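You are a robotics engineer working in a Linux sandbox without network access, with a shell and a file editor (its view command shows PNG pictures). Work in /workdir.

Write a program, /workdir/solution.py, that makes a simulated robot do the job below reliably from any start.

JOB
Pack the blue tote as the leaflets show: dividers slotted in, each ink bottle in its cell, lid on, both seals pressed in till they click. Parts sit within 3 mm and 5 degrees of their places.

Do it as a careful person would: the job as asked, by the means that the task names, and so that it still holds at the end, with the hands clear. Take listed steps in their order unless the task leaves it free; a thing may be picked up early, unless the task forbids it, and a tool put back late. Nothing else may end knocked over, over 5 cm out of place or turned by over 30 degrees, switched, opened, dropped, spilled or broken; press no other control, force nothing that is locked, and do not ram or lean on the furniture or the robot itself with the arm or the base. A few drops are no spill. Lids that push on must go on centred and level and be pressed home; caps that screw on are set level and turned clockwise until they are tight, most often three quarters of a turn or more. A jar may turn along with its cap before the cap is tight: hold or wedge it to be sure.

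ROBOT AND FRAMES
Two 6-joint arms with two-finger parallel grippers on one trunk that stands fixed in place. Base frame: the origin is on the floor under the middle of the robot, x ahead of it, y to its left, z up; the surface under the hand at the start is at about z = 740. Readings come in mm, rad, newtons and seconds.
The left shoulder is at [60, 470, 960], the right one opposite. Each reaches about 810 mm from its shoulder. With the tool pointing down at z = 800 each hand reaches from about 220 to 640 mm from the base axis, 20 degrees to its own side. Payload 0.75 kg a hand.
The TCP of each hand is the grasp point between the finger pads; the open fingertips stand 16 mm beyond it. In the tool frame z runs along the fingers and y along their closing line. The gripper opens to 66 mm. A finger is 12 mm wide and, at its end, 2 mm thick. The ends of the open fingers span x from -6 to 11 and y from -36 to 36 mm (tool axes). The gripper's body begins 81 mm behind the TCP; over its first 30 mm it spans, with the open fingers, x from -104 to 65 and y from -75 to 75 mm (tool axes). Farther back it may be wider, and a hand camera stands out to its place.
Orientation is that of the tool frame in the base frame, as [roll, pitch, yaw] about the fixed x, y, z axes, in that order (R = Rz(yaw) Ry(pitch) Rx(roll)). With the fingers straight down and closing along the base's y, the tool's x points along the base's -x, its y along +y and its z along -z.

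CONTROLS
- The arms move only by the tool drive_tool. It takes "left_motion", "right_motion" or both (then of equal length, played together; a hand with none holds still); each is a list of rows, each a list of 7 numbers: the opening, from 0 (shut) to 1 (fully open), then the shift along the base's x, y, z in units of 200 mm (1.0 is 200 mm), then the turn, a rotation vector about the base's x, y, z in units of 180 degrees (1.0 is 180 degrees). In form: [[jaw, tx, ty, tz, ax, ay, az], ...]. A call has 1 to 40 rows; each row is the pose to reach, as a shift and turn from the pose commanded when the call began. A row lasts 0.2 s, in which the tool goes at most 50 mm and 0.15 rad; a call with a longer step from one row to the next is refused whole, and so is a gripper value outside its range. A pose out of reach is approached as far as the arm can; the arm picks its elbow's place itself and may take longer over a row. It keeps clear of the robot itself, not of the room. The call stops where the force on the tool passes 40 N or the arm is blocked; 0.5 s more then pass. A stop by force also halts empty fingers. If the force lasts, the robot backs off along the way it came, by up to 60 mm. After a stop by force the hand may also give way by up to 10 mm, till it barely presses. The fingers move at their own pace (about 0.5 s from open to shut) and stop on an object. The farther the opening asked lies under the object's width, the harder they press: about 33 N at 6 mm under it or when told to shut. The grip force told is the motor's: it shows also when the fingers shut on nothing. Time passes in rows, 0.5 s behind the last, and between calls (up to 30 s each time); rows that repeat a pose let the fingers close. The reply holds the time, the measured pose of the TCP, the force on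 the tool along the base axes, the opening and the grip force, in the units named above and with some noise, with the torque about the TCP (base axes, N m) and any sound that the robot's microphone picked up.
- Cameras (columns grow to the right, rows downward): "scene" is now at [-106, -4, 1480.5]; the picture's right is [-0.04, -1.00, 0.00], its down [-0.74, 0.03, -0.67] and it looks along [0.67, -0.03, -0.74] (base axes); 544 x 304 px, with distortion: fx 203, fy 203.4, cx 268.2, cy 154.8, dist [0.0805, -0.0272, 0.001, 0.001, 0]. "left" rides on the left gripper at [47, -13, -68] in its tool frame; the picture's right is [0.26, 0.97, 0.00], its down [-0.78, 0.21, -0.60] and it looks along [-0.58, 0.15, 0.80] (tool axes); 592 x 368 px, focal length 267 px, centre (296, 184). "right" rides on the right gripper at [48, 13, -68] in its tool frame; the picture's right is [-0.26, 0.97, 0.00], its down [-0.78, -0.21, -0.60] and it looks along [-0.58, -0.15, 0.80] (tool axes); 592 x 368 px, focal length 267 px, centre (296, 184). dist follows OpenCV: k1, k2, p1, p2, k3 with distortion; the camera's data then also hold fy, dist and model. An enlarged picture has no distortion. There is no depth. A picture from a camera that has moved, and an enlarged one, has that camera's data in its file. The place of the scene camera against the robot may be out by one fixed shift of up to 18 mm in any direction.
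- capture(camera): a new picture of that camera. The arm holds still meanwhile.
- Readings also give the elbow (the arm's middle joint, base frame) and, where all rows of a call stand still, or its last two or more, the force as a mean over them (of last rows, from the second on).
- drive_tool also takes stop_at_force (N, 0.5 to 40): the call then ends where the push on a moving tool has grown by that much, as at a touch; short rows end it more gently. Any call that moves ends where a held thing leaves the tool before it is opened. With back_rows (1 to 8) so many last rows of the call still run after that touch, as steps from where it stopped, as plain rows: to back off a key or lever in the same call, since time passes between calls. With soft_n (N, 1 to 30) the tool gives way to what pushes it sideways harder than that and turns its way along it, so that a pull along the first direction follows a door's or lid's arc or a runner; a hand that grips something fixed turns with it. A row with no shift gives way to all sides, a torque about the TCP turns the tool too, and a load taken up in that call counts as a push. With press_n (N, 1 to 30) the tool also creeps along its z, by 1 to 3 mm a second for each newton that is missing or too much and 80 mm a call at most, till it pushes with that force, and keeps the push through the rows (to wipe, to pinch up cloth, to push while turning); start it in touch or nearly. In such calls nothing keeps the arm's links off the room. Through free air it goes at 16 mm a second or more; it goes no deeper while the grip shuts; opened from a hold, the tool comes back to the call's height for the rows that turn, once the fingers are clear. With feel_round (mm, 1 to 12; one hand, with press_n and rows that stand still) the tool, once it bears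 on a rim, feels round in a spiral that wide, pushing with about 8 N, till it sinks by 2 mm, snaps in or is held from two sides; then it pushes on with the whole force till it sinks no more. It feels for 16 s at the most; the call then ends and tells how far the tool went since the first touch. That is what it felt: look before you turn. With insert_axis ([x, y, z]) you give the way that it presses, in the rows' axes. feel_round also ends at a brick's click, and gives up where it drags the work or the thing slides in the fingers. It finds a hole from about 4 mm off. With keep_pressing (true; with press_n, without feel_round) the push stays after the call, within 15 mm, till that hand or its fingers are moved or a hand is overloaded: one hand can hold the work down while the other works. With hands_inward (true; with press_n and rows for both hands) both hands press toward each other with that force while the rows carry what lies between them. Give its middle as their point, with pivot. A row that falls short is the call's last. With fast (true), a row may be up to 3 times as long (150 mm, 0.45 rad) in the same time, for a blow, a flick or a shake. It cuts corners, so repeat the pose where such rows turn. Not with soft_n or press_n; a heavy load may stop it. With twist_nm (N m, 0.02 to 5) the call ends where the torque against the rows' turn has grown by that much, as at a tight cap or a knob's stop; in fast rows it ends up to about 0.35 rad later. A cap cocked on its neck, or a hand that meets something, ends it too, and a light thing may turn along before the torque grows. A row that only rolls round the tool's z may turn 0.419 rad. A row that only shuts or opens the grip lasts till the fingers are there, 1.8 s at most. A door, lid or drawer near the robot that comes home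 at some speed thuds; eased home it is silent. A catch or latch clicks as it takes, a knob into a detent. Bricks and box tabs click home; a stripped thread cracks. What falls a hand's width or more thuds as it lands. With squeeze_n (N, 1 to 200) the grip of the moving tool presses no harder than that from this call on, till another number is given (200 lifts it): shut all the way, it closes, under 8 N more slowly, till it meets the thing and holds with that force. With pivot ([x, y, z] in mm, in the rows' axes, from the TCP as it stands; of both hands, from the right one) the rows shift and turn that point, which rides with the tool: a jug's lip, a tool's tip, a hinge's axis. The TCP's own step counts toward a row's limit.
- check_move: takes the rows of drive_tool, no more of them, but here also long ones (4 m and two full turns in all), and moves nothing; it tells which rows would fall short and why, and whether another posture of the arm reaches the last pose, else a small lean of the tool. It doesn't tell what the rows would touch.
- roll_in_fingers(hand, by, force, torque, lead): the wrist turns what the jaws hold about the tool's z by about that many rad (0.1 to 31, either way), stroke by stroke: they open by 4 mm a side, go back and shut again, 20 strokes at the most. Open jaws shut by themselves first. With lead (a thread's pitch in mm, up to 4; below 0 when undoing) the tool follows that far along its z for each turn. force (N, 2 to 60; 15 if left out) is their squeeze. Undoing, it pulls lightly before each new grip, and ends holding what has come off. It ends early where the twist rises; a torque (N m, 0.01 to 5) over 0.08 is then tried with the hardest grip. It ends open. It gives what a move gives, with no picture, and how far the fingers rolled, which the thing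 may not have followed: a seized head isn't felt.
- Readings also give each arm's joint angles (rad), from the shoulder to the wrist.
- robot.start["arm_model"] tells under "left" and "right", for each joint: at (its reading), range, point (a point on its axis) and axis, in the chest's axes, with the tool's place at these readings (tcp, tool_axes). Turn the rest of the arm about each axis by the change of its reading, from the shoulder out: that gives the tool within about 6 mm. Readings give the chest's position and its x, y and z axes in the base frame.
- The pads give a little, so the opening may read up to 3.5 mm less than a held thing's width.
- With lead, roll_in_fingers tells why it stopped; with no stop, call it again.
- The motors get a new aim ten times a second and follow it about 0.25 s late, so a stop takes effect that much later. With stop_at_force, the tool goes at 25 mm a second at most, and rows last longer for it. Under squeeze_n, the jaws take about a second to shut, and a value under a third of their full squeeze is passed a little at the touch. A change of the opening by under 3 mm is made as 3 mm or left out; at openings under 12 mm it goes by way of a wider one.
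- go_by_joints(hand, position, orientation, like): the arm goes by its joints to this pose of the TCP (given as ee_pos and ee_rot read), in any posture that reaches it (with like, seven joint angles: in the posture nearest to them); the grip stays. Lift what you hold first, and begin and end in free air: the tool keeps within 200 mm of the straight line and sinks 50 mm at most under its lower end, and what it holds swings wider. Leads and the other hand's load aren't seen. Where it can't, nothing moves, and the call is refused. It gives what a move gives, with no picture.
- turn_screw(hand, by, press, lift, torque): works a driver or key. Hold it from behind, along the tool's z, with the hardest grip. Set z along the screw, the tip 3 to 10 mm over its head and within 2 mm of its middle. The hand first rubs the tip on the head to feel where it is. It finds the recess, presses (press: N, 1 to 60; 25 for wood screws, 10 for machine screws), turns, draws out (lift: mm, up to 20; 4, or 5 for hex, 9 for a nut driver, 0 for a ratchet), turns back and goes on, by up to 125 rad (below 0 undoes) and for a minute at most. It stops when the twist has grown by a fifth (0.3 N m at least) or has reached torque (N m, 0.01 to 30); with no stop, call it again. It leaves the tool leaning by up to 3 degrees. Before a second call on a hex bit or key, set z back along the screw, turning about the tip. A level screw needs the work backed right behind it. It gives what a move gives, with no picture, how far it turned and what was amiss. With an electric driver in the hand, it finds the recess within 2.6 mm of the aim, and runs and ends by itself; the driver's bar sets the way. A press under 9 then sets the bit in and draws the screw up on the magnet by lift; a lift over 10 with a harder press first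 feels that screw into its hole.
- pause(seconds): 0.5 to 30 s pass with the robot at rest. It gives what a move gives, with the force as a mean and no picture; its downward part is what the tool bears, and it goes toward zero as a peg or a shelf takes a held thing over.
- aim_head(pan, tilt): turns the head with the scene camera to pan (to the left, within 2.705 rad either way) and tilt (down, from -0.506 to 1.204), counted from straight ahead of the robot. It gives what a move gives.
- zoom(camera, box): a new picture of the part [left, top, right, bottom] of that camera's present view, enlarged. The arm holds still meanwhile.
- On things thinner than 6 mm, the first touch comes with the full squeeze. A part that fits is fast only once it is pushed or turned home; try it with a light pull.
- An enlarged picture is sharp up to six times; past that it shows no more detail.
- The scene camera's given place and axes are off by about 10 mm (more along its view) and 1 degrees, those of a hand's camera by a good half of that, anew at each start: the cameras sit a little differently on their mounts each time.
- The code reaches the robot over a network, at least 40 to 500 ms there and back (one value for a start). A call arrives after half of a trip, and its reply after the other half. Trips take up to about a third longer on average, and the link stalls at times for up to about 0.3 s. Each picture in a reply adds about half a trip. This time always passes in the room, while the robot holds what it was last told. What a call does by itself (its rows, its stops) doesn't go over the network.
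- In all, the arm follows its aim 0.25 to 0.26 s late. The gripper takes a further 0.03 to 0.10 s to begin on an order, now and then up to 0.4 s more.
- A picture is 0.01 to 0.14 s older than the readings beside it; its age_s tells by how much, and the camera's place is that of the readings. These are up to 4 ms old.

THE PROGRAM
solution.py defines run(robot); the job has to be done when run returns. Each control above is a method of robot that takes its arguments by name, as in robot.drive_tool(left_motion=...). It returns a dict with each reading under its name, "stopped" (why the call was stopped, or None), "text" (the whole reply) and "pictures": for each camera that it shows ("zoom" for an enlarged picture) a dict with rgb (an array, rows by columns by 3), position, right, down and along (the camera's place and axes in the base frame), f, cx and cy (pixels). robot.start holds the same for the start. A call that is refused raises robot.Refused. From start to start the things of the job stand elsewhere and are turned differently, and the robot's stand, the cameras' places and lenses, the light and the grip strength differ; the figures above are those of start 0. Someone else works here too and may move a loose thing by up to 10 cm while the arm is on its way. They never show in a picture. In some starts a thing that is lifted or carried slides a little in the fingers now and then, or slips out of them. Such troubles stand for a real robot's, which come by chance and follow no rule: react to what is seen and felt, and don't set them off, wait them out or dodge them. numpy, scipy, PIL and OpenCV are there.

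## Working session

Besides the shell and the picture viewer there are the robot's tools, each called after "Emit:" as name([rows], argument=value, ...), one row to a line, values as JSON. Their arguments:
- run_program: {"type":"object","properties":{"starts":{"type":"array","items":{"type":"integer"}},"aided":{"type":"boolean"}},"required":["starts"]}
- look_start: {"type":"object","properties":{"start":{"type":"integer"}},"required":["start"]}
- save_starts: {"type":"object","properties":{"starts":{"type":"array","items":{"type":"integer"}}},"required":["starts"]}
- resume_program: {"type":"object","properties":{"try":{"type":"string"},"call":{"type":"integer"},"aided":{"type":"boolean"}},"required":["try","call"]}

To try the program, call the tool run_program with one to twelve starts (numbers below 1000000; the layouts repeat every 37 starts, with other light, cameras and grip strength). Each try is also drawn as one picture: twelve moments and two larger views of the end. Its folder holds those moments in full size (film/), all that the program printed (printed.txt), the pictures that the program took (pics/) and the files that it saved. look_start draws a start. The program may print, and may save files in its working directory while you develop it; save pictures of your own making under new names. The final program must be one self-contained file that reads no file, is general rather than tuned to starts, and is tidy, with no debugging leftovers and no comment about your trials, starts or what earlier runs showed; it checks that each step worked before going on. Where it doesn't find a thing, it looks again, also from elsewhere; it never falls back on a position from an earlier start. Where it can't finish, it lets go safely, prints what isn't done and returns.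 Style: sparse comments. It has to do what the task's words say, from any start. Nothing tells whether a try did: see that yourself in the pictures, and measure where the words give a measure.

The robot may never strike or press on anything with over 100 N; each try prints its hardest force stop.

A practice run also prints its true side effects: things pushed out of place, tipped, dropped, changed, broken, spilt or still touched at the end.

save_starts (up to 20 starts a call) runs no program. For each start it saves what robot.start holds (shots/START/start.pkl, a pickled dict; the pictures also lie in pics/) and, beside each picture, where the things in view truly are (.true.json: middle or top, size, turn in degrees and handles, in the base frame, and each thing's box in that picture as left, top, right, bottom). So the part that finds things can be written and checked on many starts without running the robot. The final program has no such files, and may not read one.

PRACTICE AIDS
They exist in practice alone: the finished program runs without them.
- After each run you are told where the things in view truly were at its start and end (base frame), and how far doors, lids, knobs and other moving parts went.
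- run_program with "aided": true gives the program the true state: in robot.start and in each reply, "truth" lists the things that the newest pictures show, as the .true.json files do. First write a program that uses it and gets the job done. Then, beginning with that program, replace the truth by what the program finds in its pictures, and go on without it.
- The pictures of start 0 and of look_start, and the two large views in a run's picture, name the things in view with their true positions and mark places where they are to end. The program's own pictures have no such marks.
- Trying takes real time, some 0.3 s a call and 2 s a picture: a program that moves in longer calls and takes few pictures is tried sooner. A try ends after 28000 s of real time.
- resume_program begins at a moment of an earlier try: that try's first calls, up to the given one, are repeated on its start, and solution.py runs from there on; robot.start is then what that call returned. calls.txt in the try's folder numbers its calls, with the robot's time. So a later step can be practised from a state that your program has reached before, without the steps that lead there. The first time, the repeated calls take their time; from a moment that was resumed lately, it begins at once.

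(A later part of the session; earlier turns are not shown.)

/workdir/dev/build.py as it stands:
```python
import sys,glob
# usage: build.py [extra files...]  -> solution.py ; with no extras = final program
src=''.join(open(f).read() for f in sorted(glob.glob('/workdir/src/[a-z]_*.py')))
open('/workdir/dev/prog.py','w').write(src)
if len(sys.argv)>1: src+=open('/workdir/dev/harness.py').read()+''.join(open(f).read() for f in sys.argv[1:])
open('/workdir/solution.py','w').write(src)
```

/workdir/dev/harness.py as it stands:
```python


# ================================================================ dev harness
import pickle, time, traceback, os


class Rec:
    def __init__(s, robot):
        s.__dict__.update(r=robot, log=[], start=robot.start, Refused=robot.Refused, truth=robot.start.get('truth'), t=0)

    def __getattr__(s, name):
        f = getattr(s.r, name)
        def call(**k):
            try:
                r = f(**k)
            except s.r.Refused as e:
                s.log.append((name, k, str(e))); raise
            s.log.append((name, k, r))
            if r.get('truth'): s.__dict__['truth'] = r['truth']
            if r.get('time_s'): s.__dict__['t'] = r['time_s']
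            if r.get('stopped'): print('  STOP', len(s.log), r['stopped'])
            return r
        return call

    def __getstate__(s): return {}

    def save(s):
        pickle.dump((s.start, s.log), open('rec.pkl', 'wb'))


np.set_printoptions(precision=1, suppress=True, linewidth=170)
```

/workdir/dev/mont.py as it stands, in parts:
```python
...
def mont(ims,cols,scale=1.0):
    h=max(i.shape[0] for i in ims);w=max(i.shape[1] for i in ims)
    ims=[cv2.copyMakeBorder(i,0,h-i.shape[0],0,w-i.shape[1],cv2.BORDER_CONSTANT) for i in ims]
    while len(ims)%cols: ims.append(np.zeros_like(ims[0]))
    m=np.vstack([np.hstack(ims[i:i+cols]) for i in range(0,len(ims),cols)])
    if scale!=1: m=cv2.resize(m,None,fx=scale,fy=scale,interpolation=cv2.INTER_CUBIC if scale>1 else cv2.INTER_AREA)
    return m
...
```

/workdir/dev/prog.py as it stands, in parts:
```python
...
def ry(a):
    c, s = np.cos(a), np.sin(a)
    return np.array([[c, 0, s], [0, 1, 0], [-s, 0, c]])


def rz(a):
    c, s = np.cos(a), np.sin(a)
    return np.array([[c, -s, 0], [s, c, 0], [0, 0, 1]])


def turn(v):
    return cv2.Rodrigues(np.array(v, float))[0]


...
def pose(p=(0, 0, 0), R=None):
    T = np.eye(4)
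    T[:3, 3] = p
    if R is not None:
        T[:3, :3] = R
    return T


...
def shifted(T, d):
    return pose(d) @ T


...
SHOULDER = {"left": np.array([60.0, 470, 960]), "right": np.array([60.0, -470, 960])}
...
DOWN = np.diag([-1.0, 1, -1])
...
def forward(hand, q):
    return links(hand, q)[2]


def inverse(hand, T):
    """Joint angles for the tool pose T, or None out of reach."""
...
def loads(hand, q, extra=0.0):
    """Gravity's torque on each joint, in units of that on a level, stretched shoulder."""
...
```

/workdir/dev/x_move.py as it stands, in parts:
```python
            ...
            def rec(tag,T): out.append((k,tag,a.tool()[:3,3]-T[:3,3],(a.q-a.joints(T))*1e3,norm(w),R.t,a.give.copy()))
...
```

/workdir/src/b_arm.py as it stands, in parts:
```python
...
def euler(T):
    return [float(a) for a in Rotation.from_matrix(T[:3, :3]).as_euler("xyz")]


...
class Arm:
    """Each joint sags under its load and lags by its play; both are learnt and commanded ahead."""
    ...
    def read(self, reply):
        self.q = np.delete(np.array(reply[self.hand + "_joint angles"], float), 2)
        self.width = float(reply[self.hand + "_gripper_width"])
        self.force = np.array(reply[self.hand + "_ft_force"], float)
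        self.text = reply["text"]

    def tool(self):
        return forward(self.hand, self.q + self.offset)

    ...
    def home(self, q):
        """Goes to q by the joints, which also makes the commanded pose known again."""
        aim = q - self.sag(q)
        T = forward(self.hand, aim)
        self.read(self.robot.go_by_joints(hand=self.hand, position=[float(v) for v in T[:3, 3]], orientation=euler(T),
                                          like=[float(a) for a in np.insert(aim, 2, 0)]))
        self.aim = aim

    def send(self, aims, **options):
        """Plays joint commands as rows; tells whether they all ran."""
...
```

```bash
cd /workdir; cat runs/010_start1/printed.txt | head; cat > dev/t.py <<'E'
import pickle,sys,numpy as np,glob
np.set_printoptions(precision=1,suppress=True,linewidth=170)
O=sum([pickle.load(open(f,'rb')) for f in glob.glob(f'runs/{sys.argv[1]}*/out.pkl')],[])
for tag in dict.fromkeys(o[1] for o in O):
    e=np.array([o[2] for o in O if o[1]==tag]); q=np.array([o[3] for o in O if o[1]==tag])
    print(tag.ljust(6),'rms',np.sqrt((e**2).mean(0)),'max',np.abs(e).max(0),'q',np.sqrt((q**2).mean(0)),np.abs(q).max(0))
for o in O[:10]+O[30:40]: print(o[0],o[1],o[2],o[3],round(o[4]),o[5],o[6][:,1]*1e3)
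E
python dev/t.py 010
```

```text
swing  rms [1.2 1.4 1.9] max [2.7 3.3 4.5] q [2.2 5.3 6.6 3.7 4.6 4.1] [ 6.  12.9 18.3 10.6 18.6 12. ]
s1     rms [0.9 0.9 1.6] max [2.2 2.1 5.1] q [1.5 3.6 4.7 2.9 3.8 3.2] [ 4.  10.9 11.3  8.2 11.6  9.9]
s2     rms [0.8 0.9 1.3] max [1.6 2.1 3.3] q [1.5 2.5 4.5 2.4 4.6 2.9] [ 4.8  7.2 17.4  8.2 14.6  8.8]
s3     rms [0.9 0.7 1.8] max [2.2 1.7 7.5] q [1.  1.8 5.7 2.3 5.1 2.2] [ 2.3  6.2 22.6  7.6 18.4  5.8]
d20    rms [1.1 0.9 2.3] max [2.9 1.8 7.9] q [0.9 3.2 6.3 3.  4.5 3.5] [ 2.   6.3 17.8  7.  14.5  6.9]
d40    rms [1.  0.8 1.6] max [2.2 2.4 3.2] q [1.  3.1 4.4 3.6 3.2 3.4] [ 2.   8.4 11.5 11.1  7.2 10.5]
d60    rms [0.8 0.9 1. ] max [1.8 2.6 2.5] q [1.3 3.1 5.  3.6 4.4 3.9] [ 4.   8.  11.1  8.4 12.2  9.4]
s4     rms [0.8 0.8 1.5] max [2.  2.1 3.9] q [0.9 1.9 3.5 3.6 4.3 3. ] [3.  4.7 8.8 9.5 8.3 5.4]
pause  rms [0.6 0.7 1.2] max [1.1 1.4 2.7] q [1.1 1.8 3.9 3.8 4.4 2.9] [ 3.9  4.4 11.8  9.5  8.3  5.4]
up     rms [1.4 1.  1.8] max [4.3 2.9 6.2] q [1.  5.2 7.5 3.  5.  3.9] [ 3.4 15.1 29.4  7.8 17.6 12.8]
0 swing [ 2.4 -2.4 -0.5] [ 1.   9.1 -9.2 -5.6 -3.4  5. ] 442 8.7 [ 4.4 11.1  9.5  4.5  4.3  6.7]
0 s1 [-0.9 -0.8 -0. ] [ 1.   0.1 -0.2  4.4 -0.4 -6. ] 442 10.4 [ 4.4 11.1  9.6  3.4  4.4  4.3]
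0 s2 [-0.9 -0.4 -0.1] [ 1.   0.1 -0.2  3.4  1.6 -4. ] 442 12.0 [ 4.4 11.1  9.6  4.7  4.4  6. ]
0 s3 [0.  0.3 0. ] [ 1.   0.1 -0.2 -3.6  1.6 -4. ] 442 13.6 [ 4.4 11.1  9.6  3.9  4.4  6. ]
0 d20 [0.1 0.4 0. ] [ 1.  -2.1  3.6 -5.5 -3.9  6.6] 442 15.8 [ 4.4 12.1  8.4  3.2  3.1  4.6]
0 d40 [-1.4  0.3 -1.6] [ 1.  -0.1  4.9  2.9 -2.  -1.9] 442 18.0 [ 4.4 12.1  6.9  3.2  2.8  5. ]
0 d60 [-0.3 -0.7 -0.4] [ 1.   2.  -1.6  1.9  0.4 -2.9] 442 20.2 [ 4.4 11.4  7.4  3.4  2.8  5.5]
0 s4 [-0.2 -0.5 -0.3] [ 1.  -1.   3.4 -1.1 -6.6 -0.9] 442 21.9 [ 4.4 11.   6.1  3.4  2.8  5.5]
0 pause [-0.3  0.1  0. ] [ 1.  -3.   5.4 -3.1 -6.6 -0.9] 442 28.5 [ 4.4 11.   6.1  3.4  2.8  5.5]
0 up [-1.3  1.2 -0.2] [ 1.  -2.9  3.8 -0.6  3.6  1. ] 442 30.9 [ 4.4 10.1  7.8  3.5  2.2  5.7]
3 swing [0.7 1.1 0.1] [  0.6   0.7  -0.4 -10.6  -0.7  11.4] 498 89.8 [ 5.6 11.6  7.1  3.2  2.7  3.8]
3 s1 [ 0.5 -0.8  0.1] [ 0.6  0.7 -0.4  1.4 -3.7 -0.6] 498 91.4 [ 5.6 11.6  7.1  2.9  2.7  3.7]
3 s2 [-0.1 -0.7 -1.3] [ 0.6  0.7  3.6  1.4 -5.7 -0.6] 498 93.0 [ 5.6 11.6  7.1  2.9  3.4  3.7]
3 s3 [-1.   0.2 -1.9] [ 0.6  0.7  3.6 -0.6  1.3 -0.6] 498 94.6 [ 5.6 11.6  8.6  2.9  3.3  3.7]
3 d20 [-0.1  0.9  0.5] [ 0.6 -0.7 -0.9 -7.   4.1  6.9] 498 96.8 [ 5.6 11.9  9.   1.5  4.5  2.2]
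3 d40 [-0.8  0.2 -0.5] [ 0.6 -0.7  1.7 -1.   2.5  4.2] 498 99.0 [ 5.6 12.2  8.5  1.5  4.9  2.2]
3 d60 [-0.2  0.2  0.4] [ 0.6 -0.2 -1.8 -2.1  4.3 -1.1] 498 101.2 [ 5.6 12.2  9.   1.5  5.5  2.5]
3 s4 [-0.3  0.4 -0.1] [ 0.6 -0.2  0.2 -4.1  2.3 -1.1] 498 102.8 [ 5.6 12.2  9.   1.5  5.7  2.5]
3 pause [ 0.7 -1.1  0.6] [ 0.6 -0.2  0.2  1.9 -6.7 -1.1] 498 109.4 [ 5.6 12.2  9.   1.5  5.7  2.5]
3 up [-0.6 -0.5 -0.5] [ 0.6 -1.3  3.6  2.4 -2.7 -0.6] 498 111.8 [ 5.6 11.7 10.2  1.5  6.2  2.3]
```

```bash
cd /workdir; cat > dev/t.py <<'E'
import pickle,sys,numpy as np,glob
sys.path.insert(0,'dev'); from prog import *
np.set_printoptions(precision=0,suppress=True,linewidth=190)
st,log=pickle.load(open('runs/010_start1/rec.pkl','rb'))
C={}
lo,hi=int(sys.argv[1]),int(sys.argv[2])
for i,(n,k,r) in enumerate(log):
    if n=='go_by_joints': C[k['hand']]=pose(k['position'],Rotation.from_euler('xyz',k['orientation']).as_matrix()); continue
    if n=='drive_tool':
        h='left' if 'left_motion' in k else 'right'; Q=[]
        for row in k[h+'_motion']:
            T=pose(C[h][:3,3]+200*np.array(row[1:4]),turn(np.pi*np.array(row[4:]))@C[h][:3,:3]); Q.append(inverse(h,T))
        C[h]=T
    q=np.delete(r[h+'_joint angles'],2)
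    if i==lo: ref=q
    if lo<=i<hi: print(i,n[:5],len(Q),'peak',(Q[-2]-ref)*1e3,'end',(Q[-1]-ref)*1e3,'q',(q-ref)*1e3,'q-end',(q-Q[-1])*1e3)
    if i==lo: print(q*1e3,loads(h,q)*1e3)
E
python dev/t.py 32 41; python dev/t.py 42 51;  python dev/t.py 92 101
```

```text
32 drive 30 peak [  4. -11. -14.   2.  -2.  -4.] end [ -2. -25.  -9.   4.  -5.  -1.] q [0. 0. 0. 0. 0. 0.] q-end [ 2. 25.  9. -4.  5.  1.]
[  375.   361.  1405.  -182.   881. -1028.] [  0. 714. 383.   3.  37.  -4.]
33 drive 5 peak [ -9. -38.  -5.   6.  -8.  -2.] end [ -2. -26.  -9.   5.  -6.  -2.] q [ 0. -5.  3.  4. -8.  2.] q-end [ 2. 21. 12. -1. -2.  4.]
34 drive 5 peak [-10. -26.  -9.   5.  -2.  -5.] end [ -3. -26.  -9.   5.  -3.  -2.] q [-1. -5.  3.  4.  0. -3.] q-end [ 2. 21. 12. -1.  3. -1.]
35 drive 5 peak [ -3. -26.  -9.   5.  -6.  -3.] end [ -3. -26.  -9.   5.  -5.  -3.] q [-1. -5.  2.  4.  0. -3.] q-end [ 2. 21. 11. -1.  5.  0.]
36 drive 8 peak [ -3.   2.  40.  -6. -68.  14.] end [ -3. -11.  36.  -4. -65.  11.] q [ -1.  16.  33.  -8. -59.  10.] q-end [ 2. 27. -3. -4.  6. -1.]
37 drive 8 peak [  -3.   15.   85.  -16. -126.   30.] end [  -3.    5.   78.  -14. -124.   27.] q [  -1.   25.   86.  -19. -122.   26.] q-end [ 2. 20.  8. -5.  2. -1.]
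38 drive 8 peak [  -3.   40.  121.  -27. -182.   47.] end [  -3.   29.  113.  -26. -179.   44.] q [  -1.   49.  126.  -27. -176.   45.] q-end [ 2. 20. 13. -1.  3.  1.]
39 drive 5 peak [  -3.   41.  105.  -27. -179.   44.] end [  -3.   29.  112.  -27. -179.   44.] q [  -1.   51.  119.  -31. -171.   45.] q-end [ 2. 22.  7. -4.  8.  1.]
40 pause 5 peak [  -3.   41.  105.  -27. -179.   44.] end [  -3.   29.  112.  -27. -179.   44.] q [  -1.   51.  119.  -33. -172.   45.] q-end [ 2. 22.  7. -6.  7.  1.]
42 drive 37 peak [ -8. -31.   1.   3.  -1.   1.] end [ -1. -20.  -4.   1.  -4.  -3.] q [0. 0. 0. 0. 0. 0.] q-end [ 1. 20.  4. -1.  4.  3.]
[ 344.  119. 1705.  -68.  946. 1328.] [  0. 563. 369.  11.  28.   3.]
43 drive 5 peak [  6. -32.   3.   1.  -8.  -3.] end [ -0. -21.  -3.   1.  -5.  -3.] q [ 0. -4.  7.  0. -9.  0.] q-end [ 0. 17. 10. -1. -4.  3.]
44 drive 5 peak [  7. -20. -10.   1.   0.  -3.] end [  0. -20.  -4.   1.  -2.  -3.] q [ 2. -4.  7.  0. -5.  0.] q-end [ 2. 16. 11. -1. -3.  3.]
45 drive 5 peak [ -0. -20. -12.   1.  -1.  -3.] end [ -0. -20.  -5.   1.  -1.  -3.] q [ 2. -4.  4.  0. -2.  0.] q-end [ 2. 16.  9. -1. -1.  3.]
46 drive 8 peak [ -0.  10.  46.  -2. -66.   7.] end [ -0.  -2.  40.  -2. -64.   3.] q [  2.  15.  56.  -5. -66.   5.] q-end [ 2. 17. 16. -3. -2.  2.]
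47 drive 7 peak [  -0.   32.   83.   -6. -129.   14.] end [  -0.   20.   79.   -6. -127.   10.] q [   0.   36.   86.   -4. -124.    5.] q-end [ 0. 16.  7.  2.  3. -5.]
48 drive 8 peak [   7.   58.  121.  -12. -194.   25.] end [  -0.   46.  116.  -11. -191.   19.] q [   0.   66.  119.  -11. -185.   16.] q-end [ 0. 20.  3. -0.  6. -3.]
49 drive 5 peak [   7.   35.  125.  -11. -197.   20.] end [   0.   46.  117.  -11. -193.   20.] q [   2.   61.  126.   -9. -196.   14.] q-end [ 2. 15.  9.  2. -3. -6.]
50 pause 5 peak [   7.   35.  125.  -11. -197.   20.] end [   0.   46.  117.  -11. -193.   20.] q [   2.   61.  128.  -11. -196.   14.] q-end [ 2. 15. 11. -0. -3. -6.]
92 drive 10 peak [ -4.  -3. -29.   7.   6.  -4.] end [  1. -14. -21.   2.   3.   1.] q [0. 0. 0. 0. 0. 0.] q-end [-1. 14. 21. -2. -3. -1.]
[ 553.  817.  529.   19. 1573.  677.] [  0. 896. 366.   4.  22.   1.]
93 drive 5 peak [  1.   2. -33.   8.   8.   0.] end [  1. -11. -23.   2.   4.   0.] q [ 0.  3. -2.  4.  1.  0.] q-end [-1. 14. 21.  2. -3. -0.]
94 drive 5 peak [  1.  10. -41.   2.  10.   0.] end [  1.  -7. -27.   2.   7.   0.] q [  0.  19. -30.   2.  19.   0.] q-end [-1. 26. -3. -0. 12. -0.]
95 drive 5 peak [  1. -24. -14.   2.  -0.   0.] end [  1.  -9. -25.   2.   3.   0.] q [  0.  14.  10.   2. -14.   0.] q-end [ -1.  23.  35.  -0. -17.  -0.]
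96 drive 7 peak [  1. -56. 102.   2. -89.  -2.] end [  1. -40.  96.   2. -88.  -2.] q [  0. -18. 105.   0. -81.   0.] q-end [-1. 22.  9. -2.  7.  2.]
97 drive 8 peak [   1.  -68.  197.    8. -171.   -8.] end [   1.  -52.  189.    3. -169.   -4.] q [   0.  -39.  215.    5. -173.   -5.] q-end [-1. 13. 26.  2. -4. -1.]
98 drive 8 peak [   1.  -39.  262.    2. -238.   -5.] end [   1.  -53.  257.    2. -235.   -5.] q [   2.  -28.  269.    4. -233.   -5.] q-end [ 1. 25. 12.  2.  2.  0.]
99 drive 5 peak [  -3.  -65.  265.    2. -239.   -5.] end [   1.  -54.  258.    2. -237.   -5.] q [   0.  -30.  276.    2. -243.   -5.] q-end [-1. 24. 18. -0. -6.  0.]
100 pause 5 peak [  -3.  -65.  265.    2. -239.   -5.] end [   1.  -54.  258.    2. -237.   -5.] q [   2.  -30.  274.    0. -243.   -5.] q-end [ 1. 24. 16. -2. -6.  0.]
```

```bash
cd /workdir; cat > dev/x_id.py <<'E'
def leaning(hand,p,tilt,roll=0,daz=0):
    d=np.array(p)-SHOULDER[hand]; return pose(p,rz(np.arctan2(d[1],d[0])+daz)@ry(-tilt)@DOWN@rz(roll))
def run(robot):
    R=Rec(robot); out=[]
    try:
        a=Arm(R,'left'); 
        for tag,q in (('mid',[.3,.3,1.2,0,1.2,0]),('far',[.3,.75,.55,0,1.5,0])):
            q=np.array(q); a.home(q); c=a.aim.copy()
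            for name,v in (('q2',[0,0,1,0,0,0]),('q4',[0,0,0,0,.5,0]),('all',[.5,1,-1,.5,.5,.6])):
                v=np.array(v)
                for s in list(range(0,30,3))+list(range(30,-30,-3))+list(range(-30,1,3)):
                    a.send([c+v*s*1e-3]); out.append((tag,name,(a.aim-c)*1e3,(a.q-c)*1e3,R.t))
    except Exception: traceback.print_exc()
    pickle.dump(out,open('out.pkl','wb')); R.save()
E
python dev/build.py dev/x_id.py
```

```text
(no output)
```

Emit:
run_program(starts=[1])

```text
start 1: the program ran to its end; ended at 261 s after 248 calls; force stops 0; side effects: none; picture: runs/011_start1/film.png
truly, at the start (base frame, mm): blue tote middle [540.0, -50.0, 783.0], turned -90.0 degrees; long divider middle [420.0, 31.0, 774.0], turned -93.0 degrees; short divider middle [388.0, 111.0, 774.0], turned -93.0 degrees; short divider middle [380.0, -45.0, 774.0], turned -93.0 degrees; short divider middle [352.0, 113.0, 774.0], turned -93.0 degrees; red ink bottle middle [519.0, 309.0, 776.0], turned 166.0 degrees; black ink bottle middle [495.0, 202.0, 776.0], turned -90.0 degrees; yellow ink bottle middle [660.0, 37.0, 776.0], turned 164.0 degrees; green ink bottle middle [426.0, 300.0, 776.0], turned -40.0 degrees; green ink bottle middle [332.0, 411.0, 776.0], turned 168.0 degrees; yellow ink bottle middle [338.0, 240.0, 776.0], turned -126.0 degrees; black ink bottle middle [608.0, 293.0, 776.0], turned 151.0 degrees; red ink bottle middle [570.0, 184.0, 776.0], turned -83.0 degrees; grey tote lid middle [467.0, -401.0, 757.0], turned 3.0 degrees; orange seal middle [347.0, -148.0, 749.0], turned -8.0 degrees; orange seal middle [575.0, -263.0, 749.0], turned 80.0 degrees
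truly, at the end (base frame, mm): blue tote middle [540.0, -50.0, 783.0], turned -90.0 degrees; long divider middle [420.0, 31.0, 774.0], turned -93.0 degrees; short divider middle [388.0, 111.0, 774.0], turned -93.0 degrees; short divider middle [380.0, -45.0, 774.0], turned -93.0 degrees; short divider middle [352.0, 113.0, 774.0], turned -93.0 degrees; red ink bottle middle [519.0, 309.0, 776.0], turned 166.0 degrees; black ink bottle middle [495.0, 202.0, 776.0], turned -90.0 degrees; yellow ink bottle middle [660.0, 37.0, 776.0], turned 164.0 degrees; green ink bottle middle [426.0, 300.0, 776.0], turned -40.0 degrees; green ink bottle middle [332.0, 411.0, 776.0], turned 168.0 degrees; yellow ink bottle middle [338.0, 240.0, 776.0], turned -126.0 degrees; black ink bottle middle [608.0, 293.0, 776.0], turned 151.0 degrees; red ink bottle middle [570.0, 184.0, 776.0], turned -83.0 degrees; grey tote lid middle [467.0, -401.0, 757.0], turned 3.0 degrees; orange seal middle [347.0, -148.0, 749.0], turned -8.0 degrees; orange seal middle [575.0, -263.0, 749.0], turned 80.0 degrees
```

```bash
cd /workdir; python -c "import matplotlib; print(matplotlib.__version__)"; cat > dev/plot.py <<'E'
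import cv2,numpy as np
def plot(series,w=380,h=300,title=''):
    im=np.full((h,w,3),255,np.uint8); A=np.vstack([np.c_[x,y] for x,y in series]); lo,hi=A.min(0),A.max(0); hi=np.maximum(hi,lo+1e-6)
    P=lambda x,y:np.c_[20+(np.array(x)-lo[0])/(hi[0]-lo[0])*(w-30),h-20-(np.array(y)-lo[1])/(hi[1]-lo[1])*(h-45)].astype(np.int32)
    for (x,y),c in zip(series,[(200,0,0),(0,0,220),(0,150,0),(0,140,255),(160,0,160),(0,0,0)]*9):
        p=P(x,y); cv2.polylines(im,[p],False,c,1,cv2.LINE_AA); [cv2.circle(im,tuple(map(int,k)),2,c,-1) for k in p]
    cv2.putText(im,'%s x %.0f..%.0f y %.1f..%.1f'%(title,lo[0],hi[0],lo[1],hi[1]),(3,14),0,.45,(0,0,0),1); return im
E
cat > dev/t.py <<'E'
import pickle,sys,numpy as np,glob,cv2
sys.path.insert(0,'dev'); from plot import plot; from mont import mont
O=pickle.load(open(glob.glob('runs/011*/out.pkl')[0],'rb')); ims=[]
for tag in('mid','far'):
    for name,js in(('q2',[2]),('q4',[4]),('all',range(6))):
        c=np.array([o[2] for o in O if o[:2]==(tag,name)]); q=np.array([o[3] for o in O if o[:2]==(tag,name)])
        for j in js: ims.append(plot([(c[:,j],q[:,j])],title=f'{tag} {name} j{j}',h=240))
cv2.imwrite('dev/m.png',mont(ims,4))
E
python dev/t.py
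```

```text
Traceback (most recent call last):
  File "<string>", line 1, in <module>
    import matplotlib; print(matplotlib.__version__)
    ^^^^^^^^^^^^^^^^^
ModuleNotFoundError: No module named 'matplotlib'
```

View /workdir/dev/m.png

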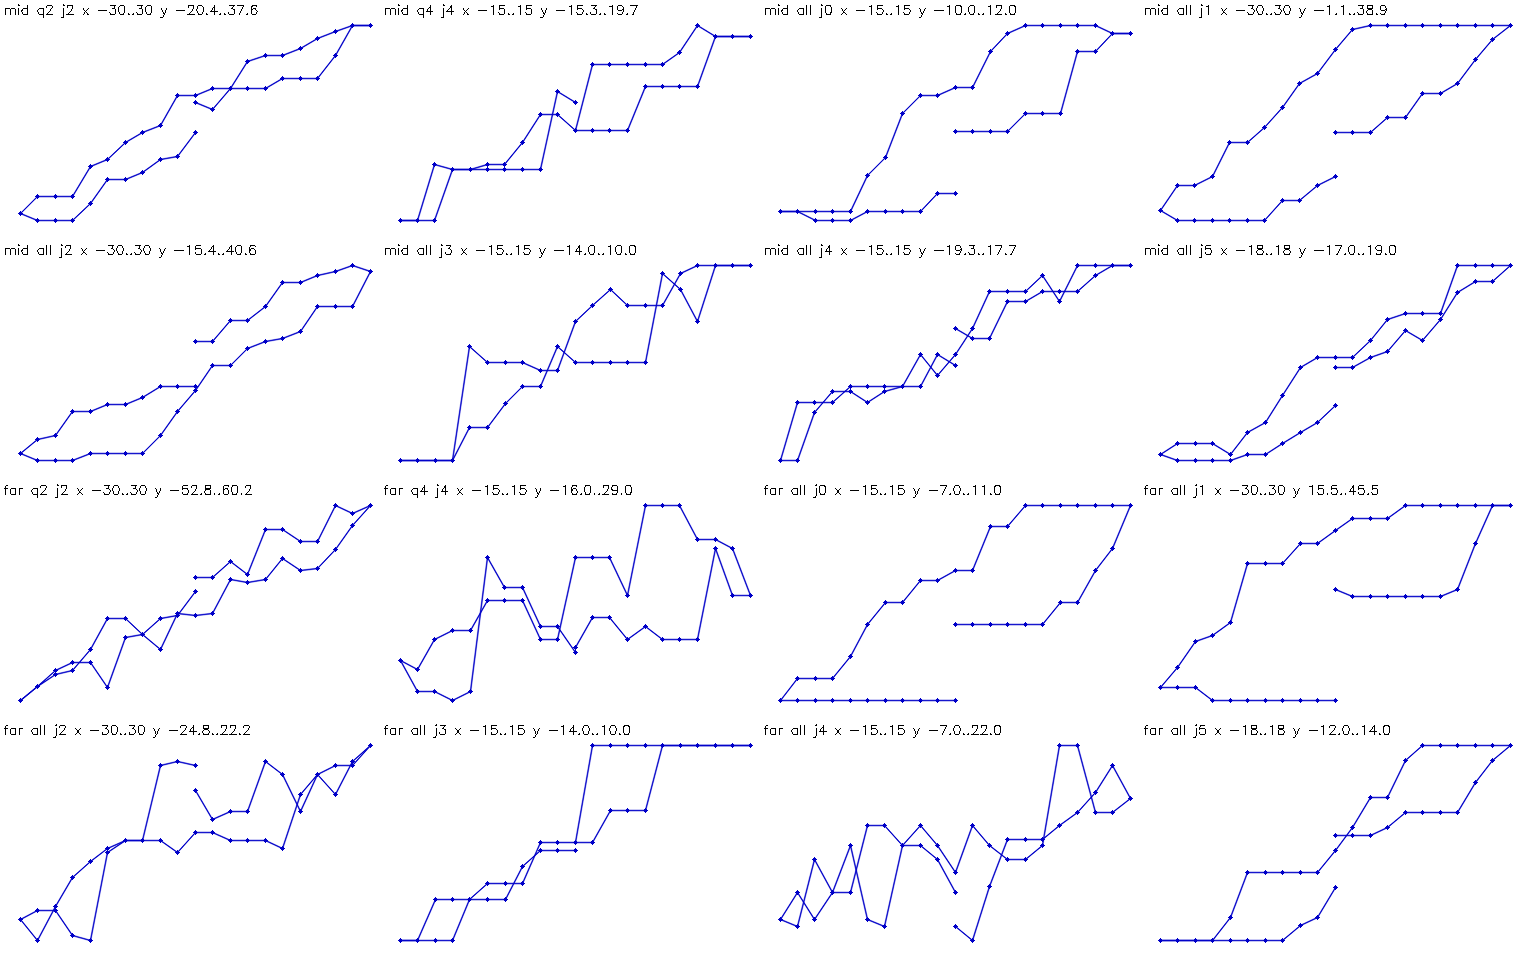

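```bash
cd /workdir; cat > dev/x_id.py <<'E'
def run(robot):
    R=Rec(robot); out=[]
    try:
        a=Arm(R,'left'); 
        q=np.array([.3,.75,.55,0,1.5,0]); a.home(q); c=a.aim.copy(); T=forward('left',c)
        def rec(n): out.append((n,forward('left',a.aim)[:3,3]-T[:3,3],(a.aim-c)*1e3,(a.q-c)*1e3,a.tool()[:3,3]-T[:3,3],R.t))
        for i in range(10): a.send([c]); rec('zero')
        for i in range(10): a.send([inverse('left',shifted(T,[0,0,.02*(-1)**i]))]); rec('tiny')
        for i in range(8): a.send([inverse('left',shifted(T,[0,0,.02*(-1)**i]))]*5); rec('tiny5')
        for i in range(30): a.send([c+[0,0,0,0,0,i*4e-3]]); rec('roll')
        a.send([c])
        for i in range(30): a.send([c+[i*3e-3,0,0,0,0,0]]); rec('waist')
        for i in range(30):
            aim=c+[.09,0,0,0,i*1.5e-3,0]; P=forward('left',aim)
            a.read(R.go_by_joints(hand='left',position=list(P[:3,3]),orientation=euler(P),like=list(np.insert(aim,2,0)))); a.aim=aim; rec('gbj')
    except Exception: traceback.print_exc()
    pickle.dump(out,open('out.pkl','wb')); R.save()
E
python dev/build.py dev/x_id.py
```

```text
(no output)
```

Emit:
run_program(starts=[1])

```text
start 1: the program ran to its end; ended at 133 s after 120 calls; force stops 0; side effects: none; picture: runs/012_start1/film.png
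truly, at the start (base frame, mm): blue tote middle [540.0, -50.0, 783.0], turned -90.0 degrees; long divider middle [420.0, 31.0, 774.0], turned -93.0 degrees; short divider middle [388.0, 111.0, 774.0], turned -93.0 degrees; short divider middle [380.0, -45.0, 774.0], turned -93.0 degrees; short divider middle [352.0, 113.0, 774.0], turned -93.0 degrees; red ink bottle middle [519.0, 309.0, 776.0], turned 166.0 degrees; black ink bottle middle [495.0, 202.0, 776.0], turned -90.0 degrees; yellow ink bottle middle [660.0, 37.0, 776.0], turned 164.0 degrees; green ink bottle middle [426.0, 300.0, 776.0], turned -40.0 degrees; green ink bottle middle [332.0, 411.0, 776.0], turned 168.0 degrees; yellow ink bottle middle [338.0, 240.0, 776.0], turned -126.0 degrees; black ink bottle middle [608.0, 293.0, 776.0], turned 151.0 degrees; red ink bottle middle [570.0, 184.0, 776.0], turned -83.0 degrees; grey tote lid middle [467.0, -401.0, 757.0], turned 3.0 degrees; orange seal middle [347.0, -148.0, 749.0], turned -8.0 degrees; orange seal middle [575.0, -263.0, 749.0], turned 80.0 degrees
truly, at the end (base frame, mm): blue tote middle [540.0, -50.0, 783.0], turned -90.0 degrees; long divider middle [420.0, 31.0, 774.0], turned -93.0 degrees; short divider middle [388.0, 111.0, 774.0], turned -93.0 degrees; short divider middle [380.0, -45.0, 774.0], turned -93.0 degrees; short divider middle [352.0, 113.0, 774.0], turned -93.0 degrees; red ink bottle middle [519.0, 309.0, 776.0], turned 166.0 degrees; black ink bottle middle [495.0, 202.0, 776.0], turned -90.0 degrees; yellow ink bottle middle [660.0, 37.0, 776.0], turned 164.0 degrees; green ink bottle middle [426.0, 300.0, 776.0], turned -40.0 degrees; green ink bottle middle [332.0, 411.0, 776.0], turned 168.0 degrees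; yellow ink bottle middle [338.0, 240.0, 776.0], turned -126.0 degrees; black ink bottle middle [608.0, 293.0, 776.0], turned 151.0 degrees; red ink bottle middle [570.0, 184.0, 776.0], turned -83.0 degrees; grey tote lid middle [467.0, -401.0, 757.0], turned 3.0 degrees; orange seal middle [347.0, -148.0, 749.0], turned -8.0 degrees; orange seal middle [575.0, -263.0, 749.0], turned 80.0 degrees
```

```bash
cd /workdir; cat runs/012*/printed.txt | tail -3; cat > dev/t.py <<'E'
import pickle,sys,numpy as np,glob,cv2
sys.path.insert(0,'dev'); from plot import plot; from mont import mont
O=pickle.load(open(glob.glob('runs/012*/out.pkl')[0],'rb')); ims=[]
for tag in dict.fromkeys(o[0] for o in O):
    S=[o for o in O if o[0]==tag]; t=[o[5] for o in S]
    e=np.array([o[3]-o[2] for o in S]); p=np.array([o[4]-o[1] for o in S])
    ims.append(plot([(t,e[:,j]) for j in range(6)],title=tag+' q-c',h=260)); ims.append(plot([(t,p[:,j]-p[0,j]) for j in range(3)],title=tag+' xyz',h=260))
cv2.imwrite('dev/m.png',mont(ims,4))
E
python dev/t.py
```

```text
(no output)
```

View /workdir/dev/m.png

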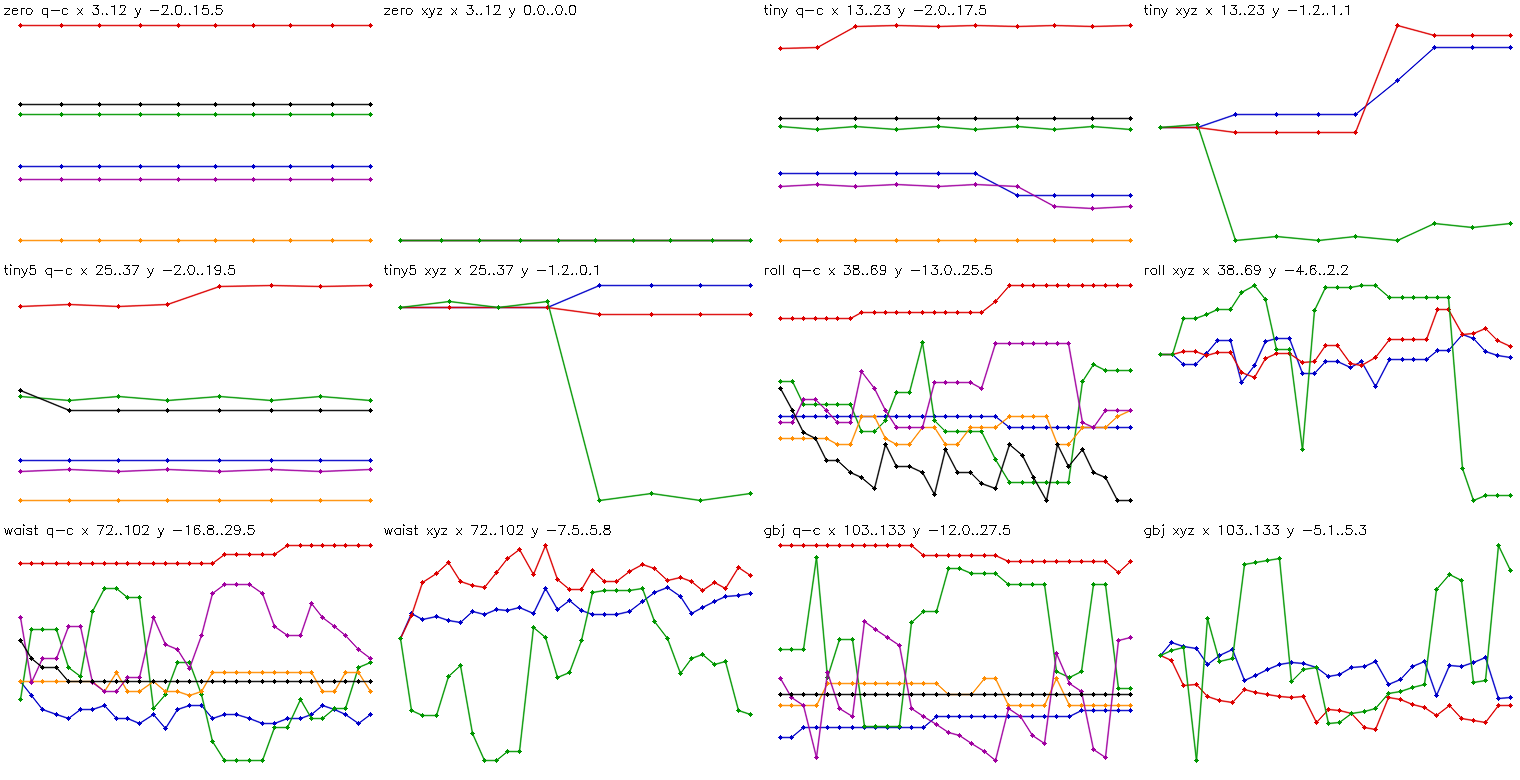

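```bash
cd /workdir; cat > dev/x_id.py <<'E'
def run(robot):
    R=Rec(robot); out=[]
    try:
        a=Arm(R,'left'); 
        q=np.array([.3,.75,.55,0,1.5,0]); a.home(q); c=a.aim.copy(); T=forward('left',c)
        def rec(n): out.append((n,forward('left',a.aim)[:3,3]-T[:3,3],(a.aim-c)*1e3,(a.q-c)*1e3,a.tool()[:3,3]-T[:3,3],R.t))
        e0=np.eye(6)[0]/600
        for s in (.1,.25,.5,1.0):
            for i in range(14): a.send([a.aim+s*e0]); rec('one %.2f'%s)
        for s in (.05,.15,.4):
            for i in range(10): a.send([a.aim+s*e0*(k+1) for k in range(10)]); rec('ten %.2f'%s)
        for i in range(12): a.send([a.aim+3*e0]+[a.aim+3*e0]*4); rec('hold')
    except Exception: traceback.print_exc()
    pickle.dump(out,open('out.pkl','wb')); R.save()
E
python dev/build.py dev/x_id.py
```

```text
(no output)
```

Emit:
run_program(starts=[1])

```text
start 1: the program ran to its end; ended at 168 s after 99 calls; force stops 0; side effects: none; picture: runs/013_start1/film.png
truly, at the start (base frame, mm): blue tote middle [540.0, -50.0, 783.0], turned -90.0 degrees; long divider middle [420.0, 31.0, 774.0], turned -93.0 degrees; short divider middle [388.0, 111.0, 774.0], turned -93.0 degrees; short divider middle [380.0, -45.0, 774.0], turned -93.0 degrees; short divider middle [352.0, 113.0, 774.0], turned -93.0 degrees; red ink bottle middle [519.0, 309.0, 776.0], turned 166.0 degrees; black ink bottle middle [495.0, 202.0, 776.0], turned -90.0 degrees; yellow ink bottle middle [660.0, 37.0, 776.0], turned 164.0 degrees; green ink bottle middle [426.0, 300.0, 776.0], turned -40.0 degrees; green ink bottle middle [332.0, 411.0, 776.0], turned 168.0 degrees; yellow ink bottle middle [338.0, 240.0, 776.0], turned -126.0 degrees; black ink bottle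 middle [608.0, 293.0, 776.0], turned 151.0 degrees; red ink bottle middle [570.0, 184.0, 776.0], turned -83.0 degrees; grey tote lid middle [467.0, -401.0, 757.0], turned 3.0 degrees; orange seal middle [347.0, -148.0, 749.0], turned -8.0 degrees; orange seal middle [575.0, -263.0, 749.0], turned 80.0 degrees
truly, at the end (base frame, mm): blue tote middle [540.0, -50.0, 783.0], turned -90.0 degrees; long divider middle [420.0, 31.0, 774.0], turned -93.0 degrees; short divider middle [388.0, 111.0, 774.0], turned -93.0 degrees; short divider middle [380.0, -45.0, 774.0], turned -93.0 degrees; short divider middle [352.0, 113.0, 774.0], turned -93.0 degrees; red ink bottle middle [519.0, 309.0, 776.0], turned 166.0 degrees; black ink bottle middle [495.0, 202.0, 776.0], turned -90.0 degrees; yellow ink bottle middle [660.0, 37.0, 776.0], turned 164.0 degrees; green ink bottle middle [426.0, 300.0, 776.0], turned -40.0 degrees; green ink bottle middle [332.0, 411.0, 776.0], turned 168.0 degrees; yellow ink bottle middle [338.0, 240.0, 776.0], turned -126.0 degrees; black ink bottle middle [608.0, 293.0, 776.0], turned 151.0 degrees; red ink bottle middle [570.0, 184.0, 776.0], turned -83.0 degrees; grey tote lid middle [467.0, -401.0, 757.0], turned 3.0 degrees; orange seal middle [347.0, -148.0, 749.0], turned -8.0 degrees; orange seal middle [575.0, -263.0, 749.0], turned 80.0 degrees
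```

```bash
cd /workdir; cat runs/013*/printed.txt | tail -3; sed -i 's/012/013/' dev/t.py; python dev/t.py
```

```text
(no output)
```

View /workdir/dev/m.png

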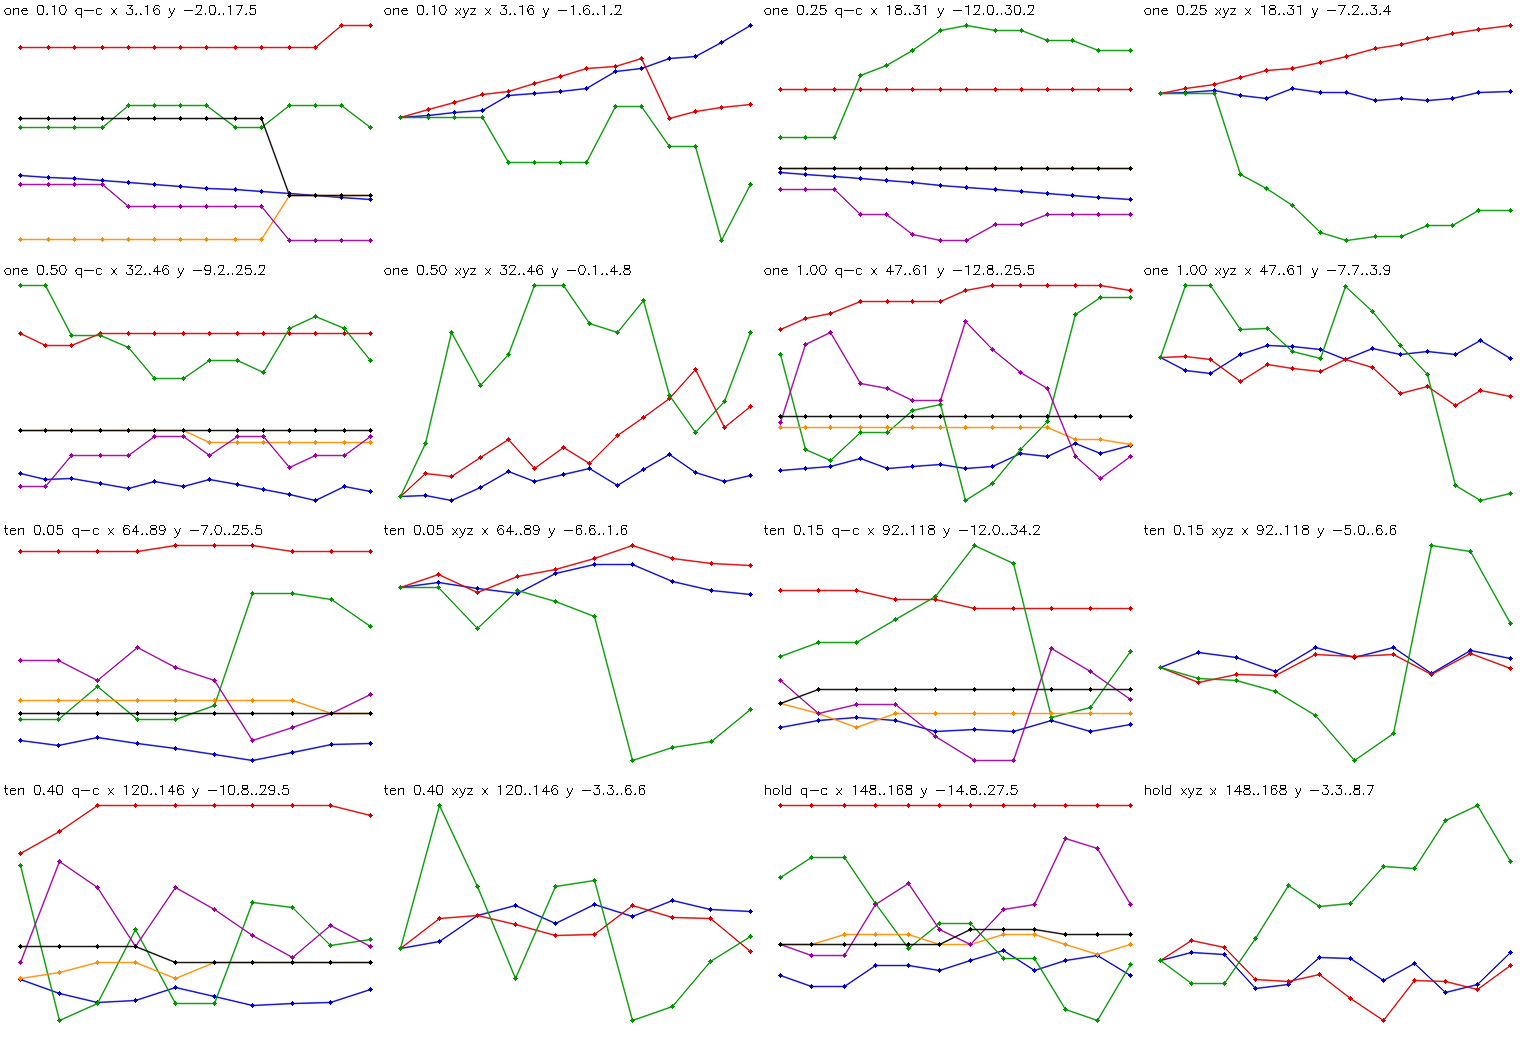

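```bash
cd /workdir; cat > dev/x_id.py <<'E'
def run(robot):
    R=Rec(robot); out=[]
    try:
        a=Arm(R,'left'); 
        q=np.array([.3,.75,.55,0,1.5,0]); a.home(q); c=a.aim.copy(); T=forward('left',c)
        def rec(n,s): out.append((n,forward('left',a.aim)[:3,3]-T[:3,3],(a.aim-c)*1e3,(a.q-c)*1e3,a.tool()[:3,3]-T[:3,3],s))
        S=list(range(0,16))+list(range(16,0,-1))+list(range(0,17))
        for s in S: a.send([inverse('left',shifted(T,T[:3,1]*s*.5))]); rec('shift',s)
        for s in S: a.send([c+[0,0,0,0,0,s*3e-3]]); rec('roll',s)
    except Exception: traceback.print_exc()
    pickle.dump(out,open('out.pkl','wb')); R.save()
E
python dev/build.py dev/x_id.py
```

```text
(no output)
```

Emit:
run_program(starts=[1])

```text
start 1: the program ran to its end; ended at 104 s after 99 calls; force stops 0; side effects: none; picture: runs/014_start1/film.png
truly, at the start (base frame, mm): blue tote middle [540.0, -50.0, 783.0], turned -90.0 degrees; long divider middle [420.0, 31.0, 774.0], turned -93.0 degrees; short divider middle [388.0, 111.0, 774.0], turned -93.0 degrees; short divider middle [380.0, -45.0, 774.0], turned -93.0 degrees; short divider middle [352.0, 113.0, 774.0], turned -93.0 degrees; red ink bottle middle [519.0, 309.0, 776.0], turned 166.0 degrees; black ink bottle middle [495.0, 202.0, 776.0], turned -90.0 degrees; yellow ink bottle middle [660.0, 37.0, 776.0], turned 164.0 degrees; green ink bottle middle [426.0, 300.0, 776.0], turned -40.0 degrees; green ink bottle middle [332.0, 411.0, 776.0], turned 168.0 degrees; yellow ink bottle middle [338.0, 240.0, 776.0], turned -126.0 degrees; black ink bottle middle [608.0, 293.0, 776.0], turned 151.0 degrees; red ink bottle middle [570.0, 184.0, 776.0], turned -83.0 degrees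; grey tote lid middle [467.0, -401.0, 757.0], turned 3.0 degrees; orange seal middle [347.0, -148.0, 749.0], turned -8.0 degrees; orange seal middle [575.0, -263.0, 749.0], turned 80.0 degrees
truly, at the end (base frame, mm): blue tote middle [540.0, -50.0, 783.0], turned -90.0 degrees; long divider middle [420.0, 31.0, 774.0], turned -93.0 degrees; short divider middle [388.0, 111.0, 774.0], turned -93.0 degrees; short divider middle [380.0, -45.0, 774.0], turned -93.0 degrees; short divider middle [352.0, 113.0, 774.0], turned -93.0 degrees; red ink bottle middle [519.0, 309.0, 776.0], turned 166.0 degrees; black ink bottle middle [495.0, 202.0, 776.0], turned -90.0 degrees; yellow ink bottle middle [660.0, 37.0, 776.0], turned 164.0 degrees; green ink bottle middle [426.0, 300.0, 776.0], turned -40.0 degrees; green ink bottle middle [332.0, 411.0, 776.0], turned 168.0 degrees; yellow ink bottle middle [338.0, 240.0, 776.0], turned -126.0 degrees; black ink bottle middle [608.0, 293.0, 776.0], turned 151.0 degrees; red ink bottle middle [570.0, 184.0, 776.0], turned -83.0 degrees; grey tote lid middle [467.0, -401.0, 757.0], turned 3.0 degrees; orange seal middle [347.0, -148.0, 749.0], turned -8.0 degrees; orange seal middle [575.0, -263.0, 749.0], turned 80.0 degrees
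```

```bash
cd /workdir; cat runs/014*/printed.txt | tail -3; cat > dev/t.py <<'E'
import pickle,sys,numpy as np,glob,cv2
sys.path.insert(0,'dev'); from plot import plot; from mont import mont
O=pickle.load(open(glob.glob('runs/014*/out.pkl')[0],'rb')); ims=[]
for tag in dict.fromkeys(o[0] for o in O):
    S=[o for o in O if o[0]==tag]; t=np.array([o[5] for o in S])
    e=np.array([o[3]-o[2] for o in S])
    for j in (2,3,4,5): ims.append(plot([(t[k],e[k,j]) for k in (slice(0,17),slice(16,33),slice(32,49))],title=tag+' j%d'%j,h=260))
cv2.imwrite('dev/m.png',mont(ims,4))
E
python dev/t.py
```

```text
(no output)
```

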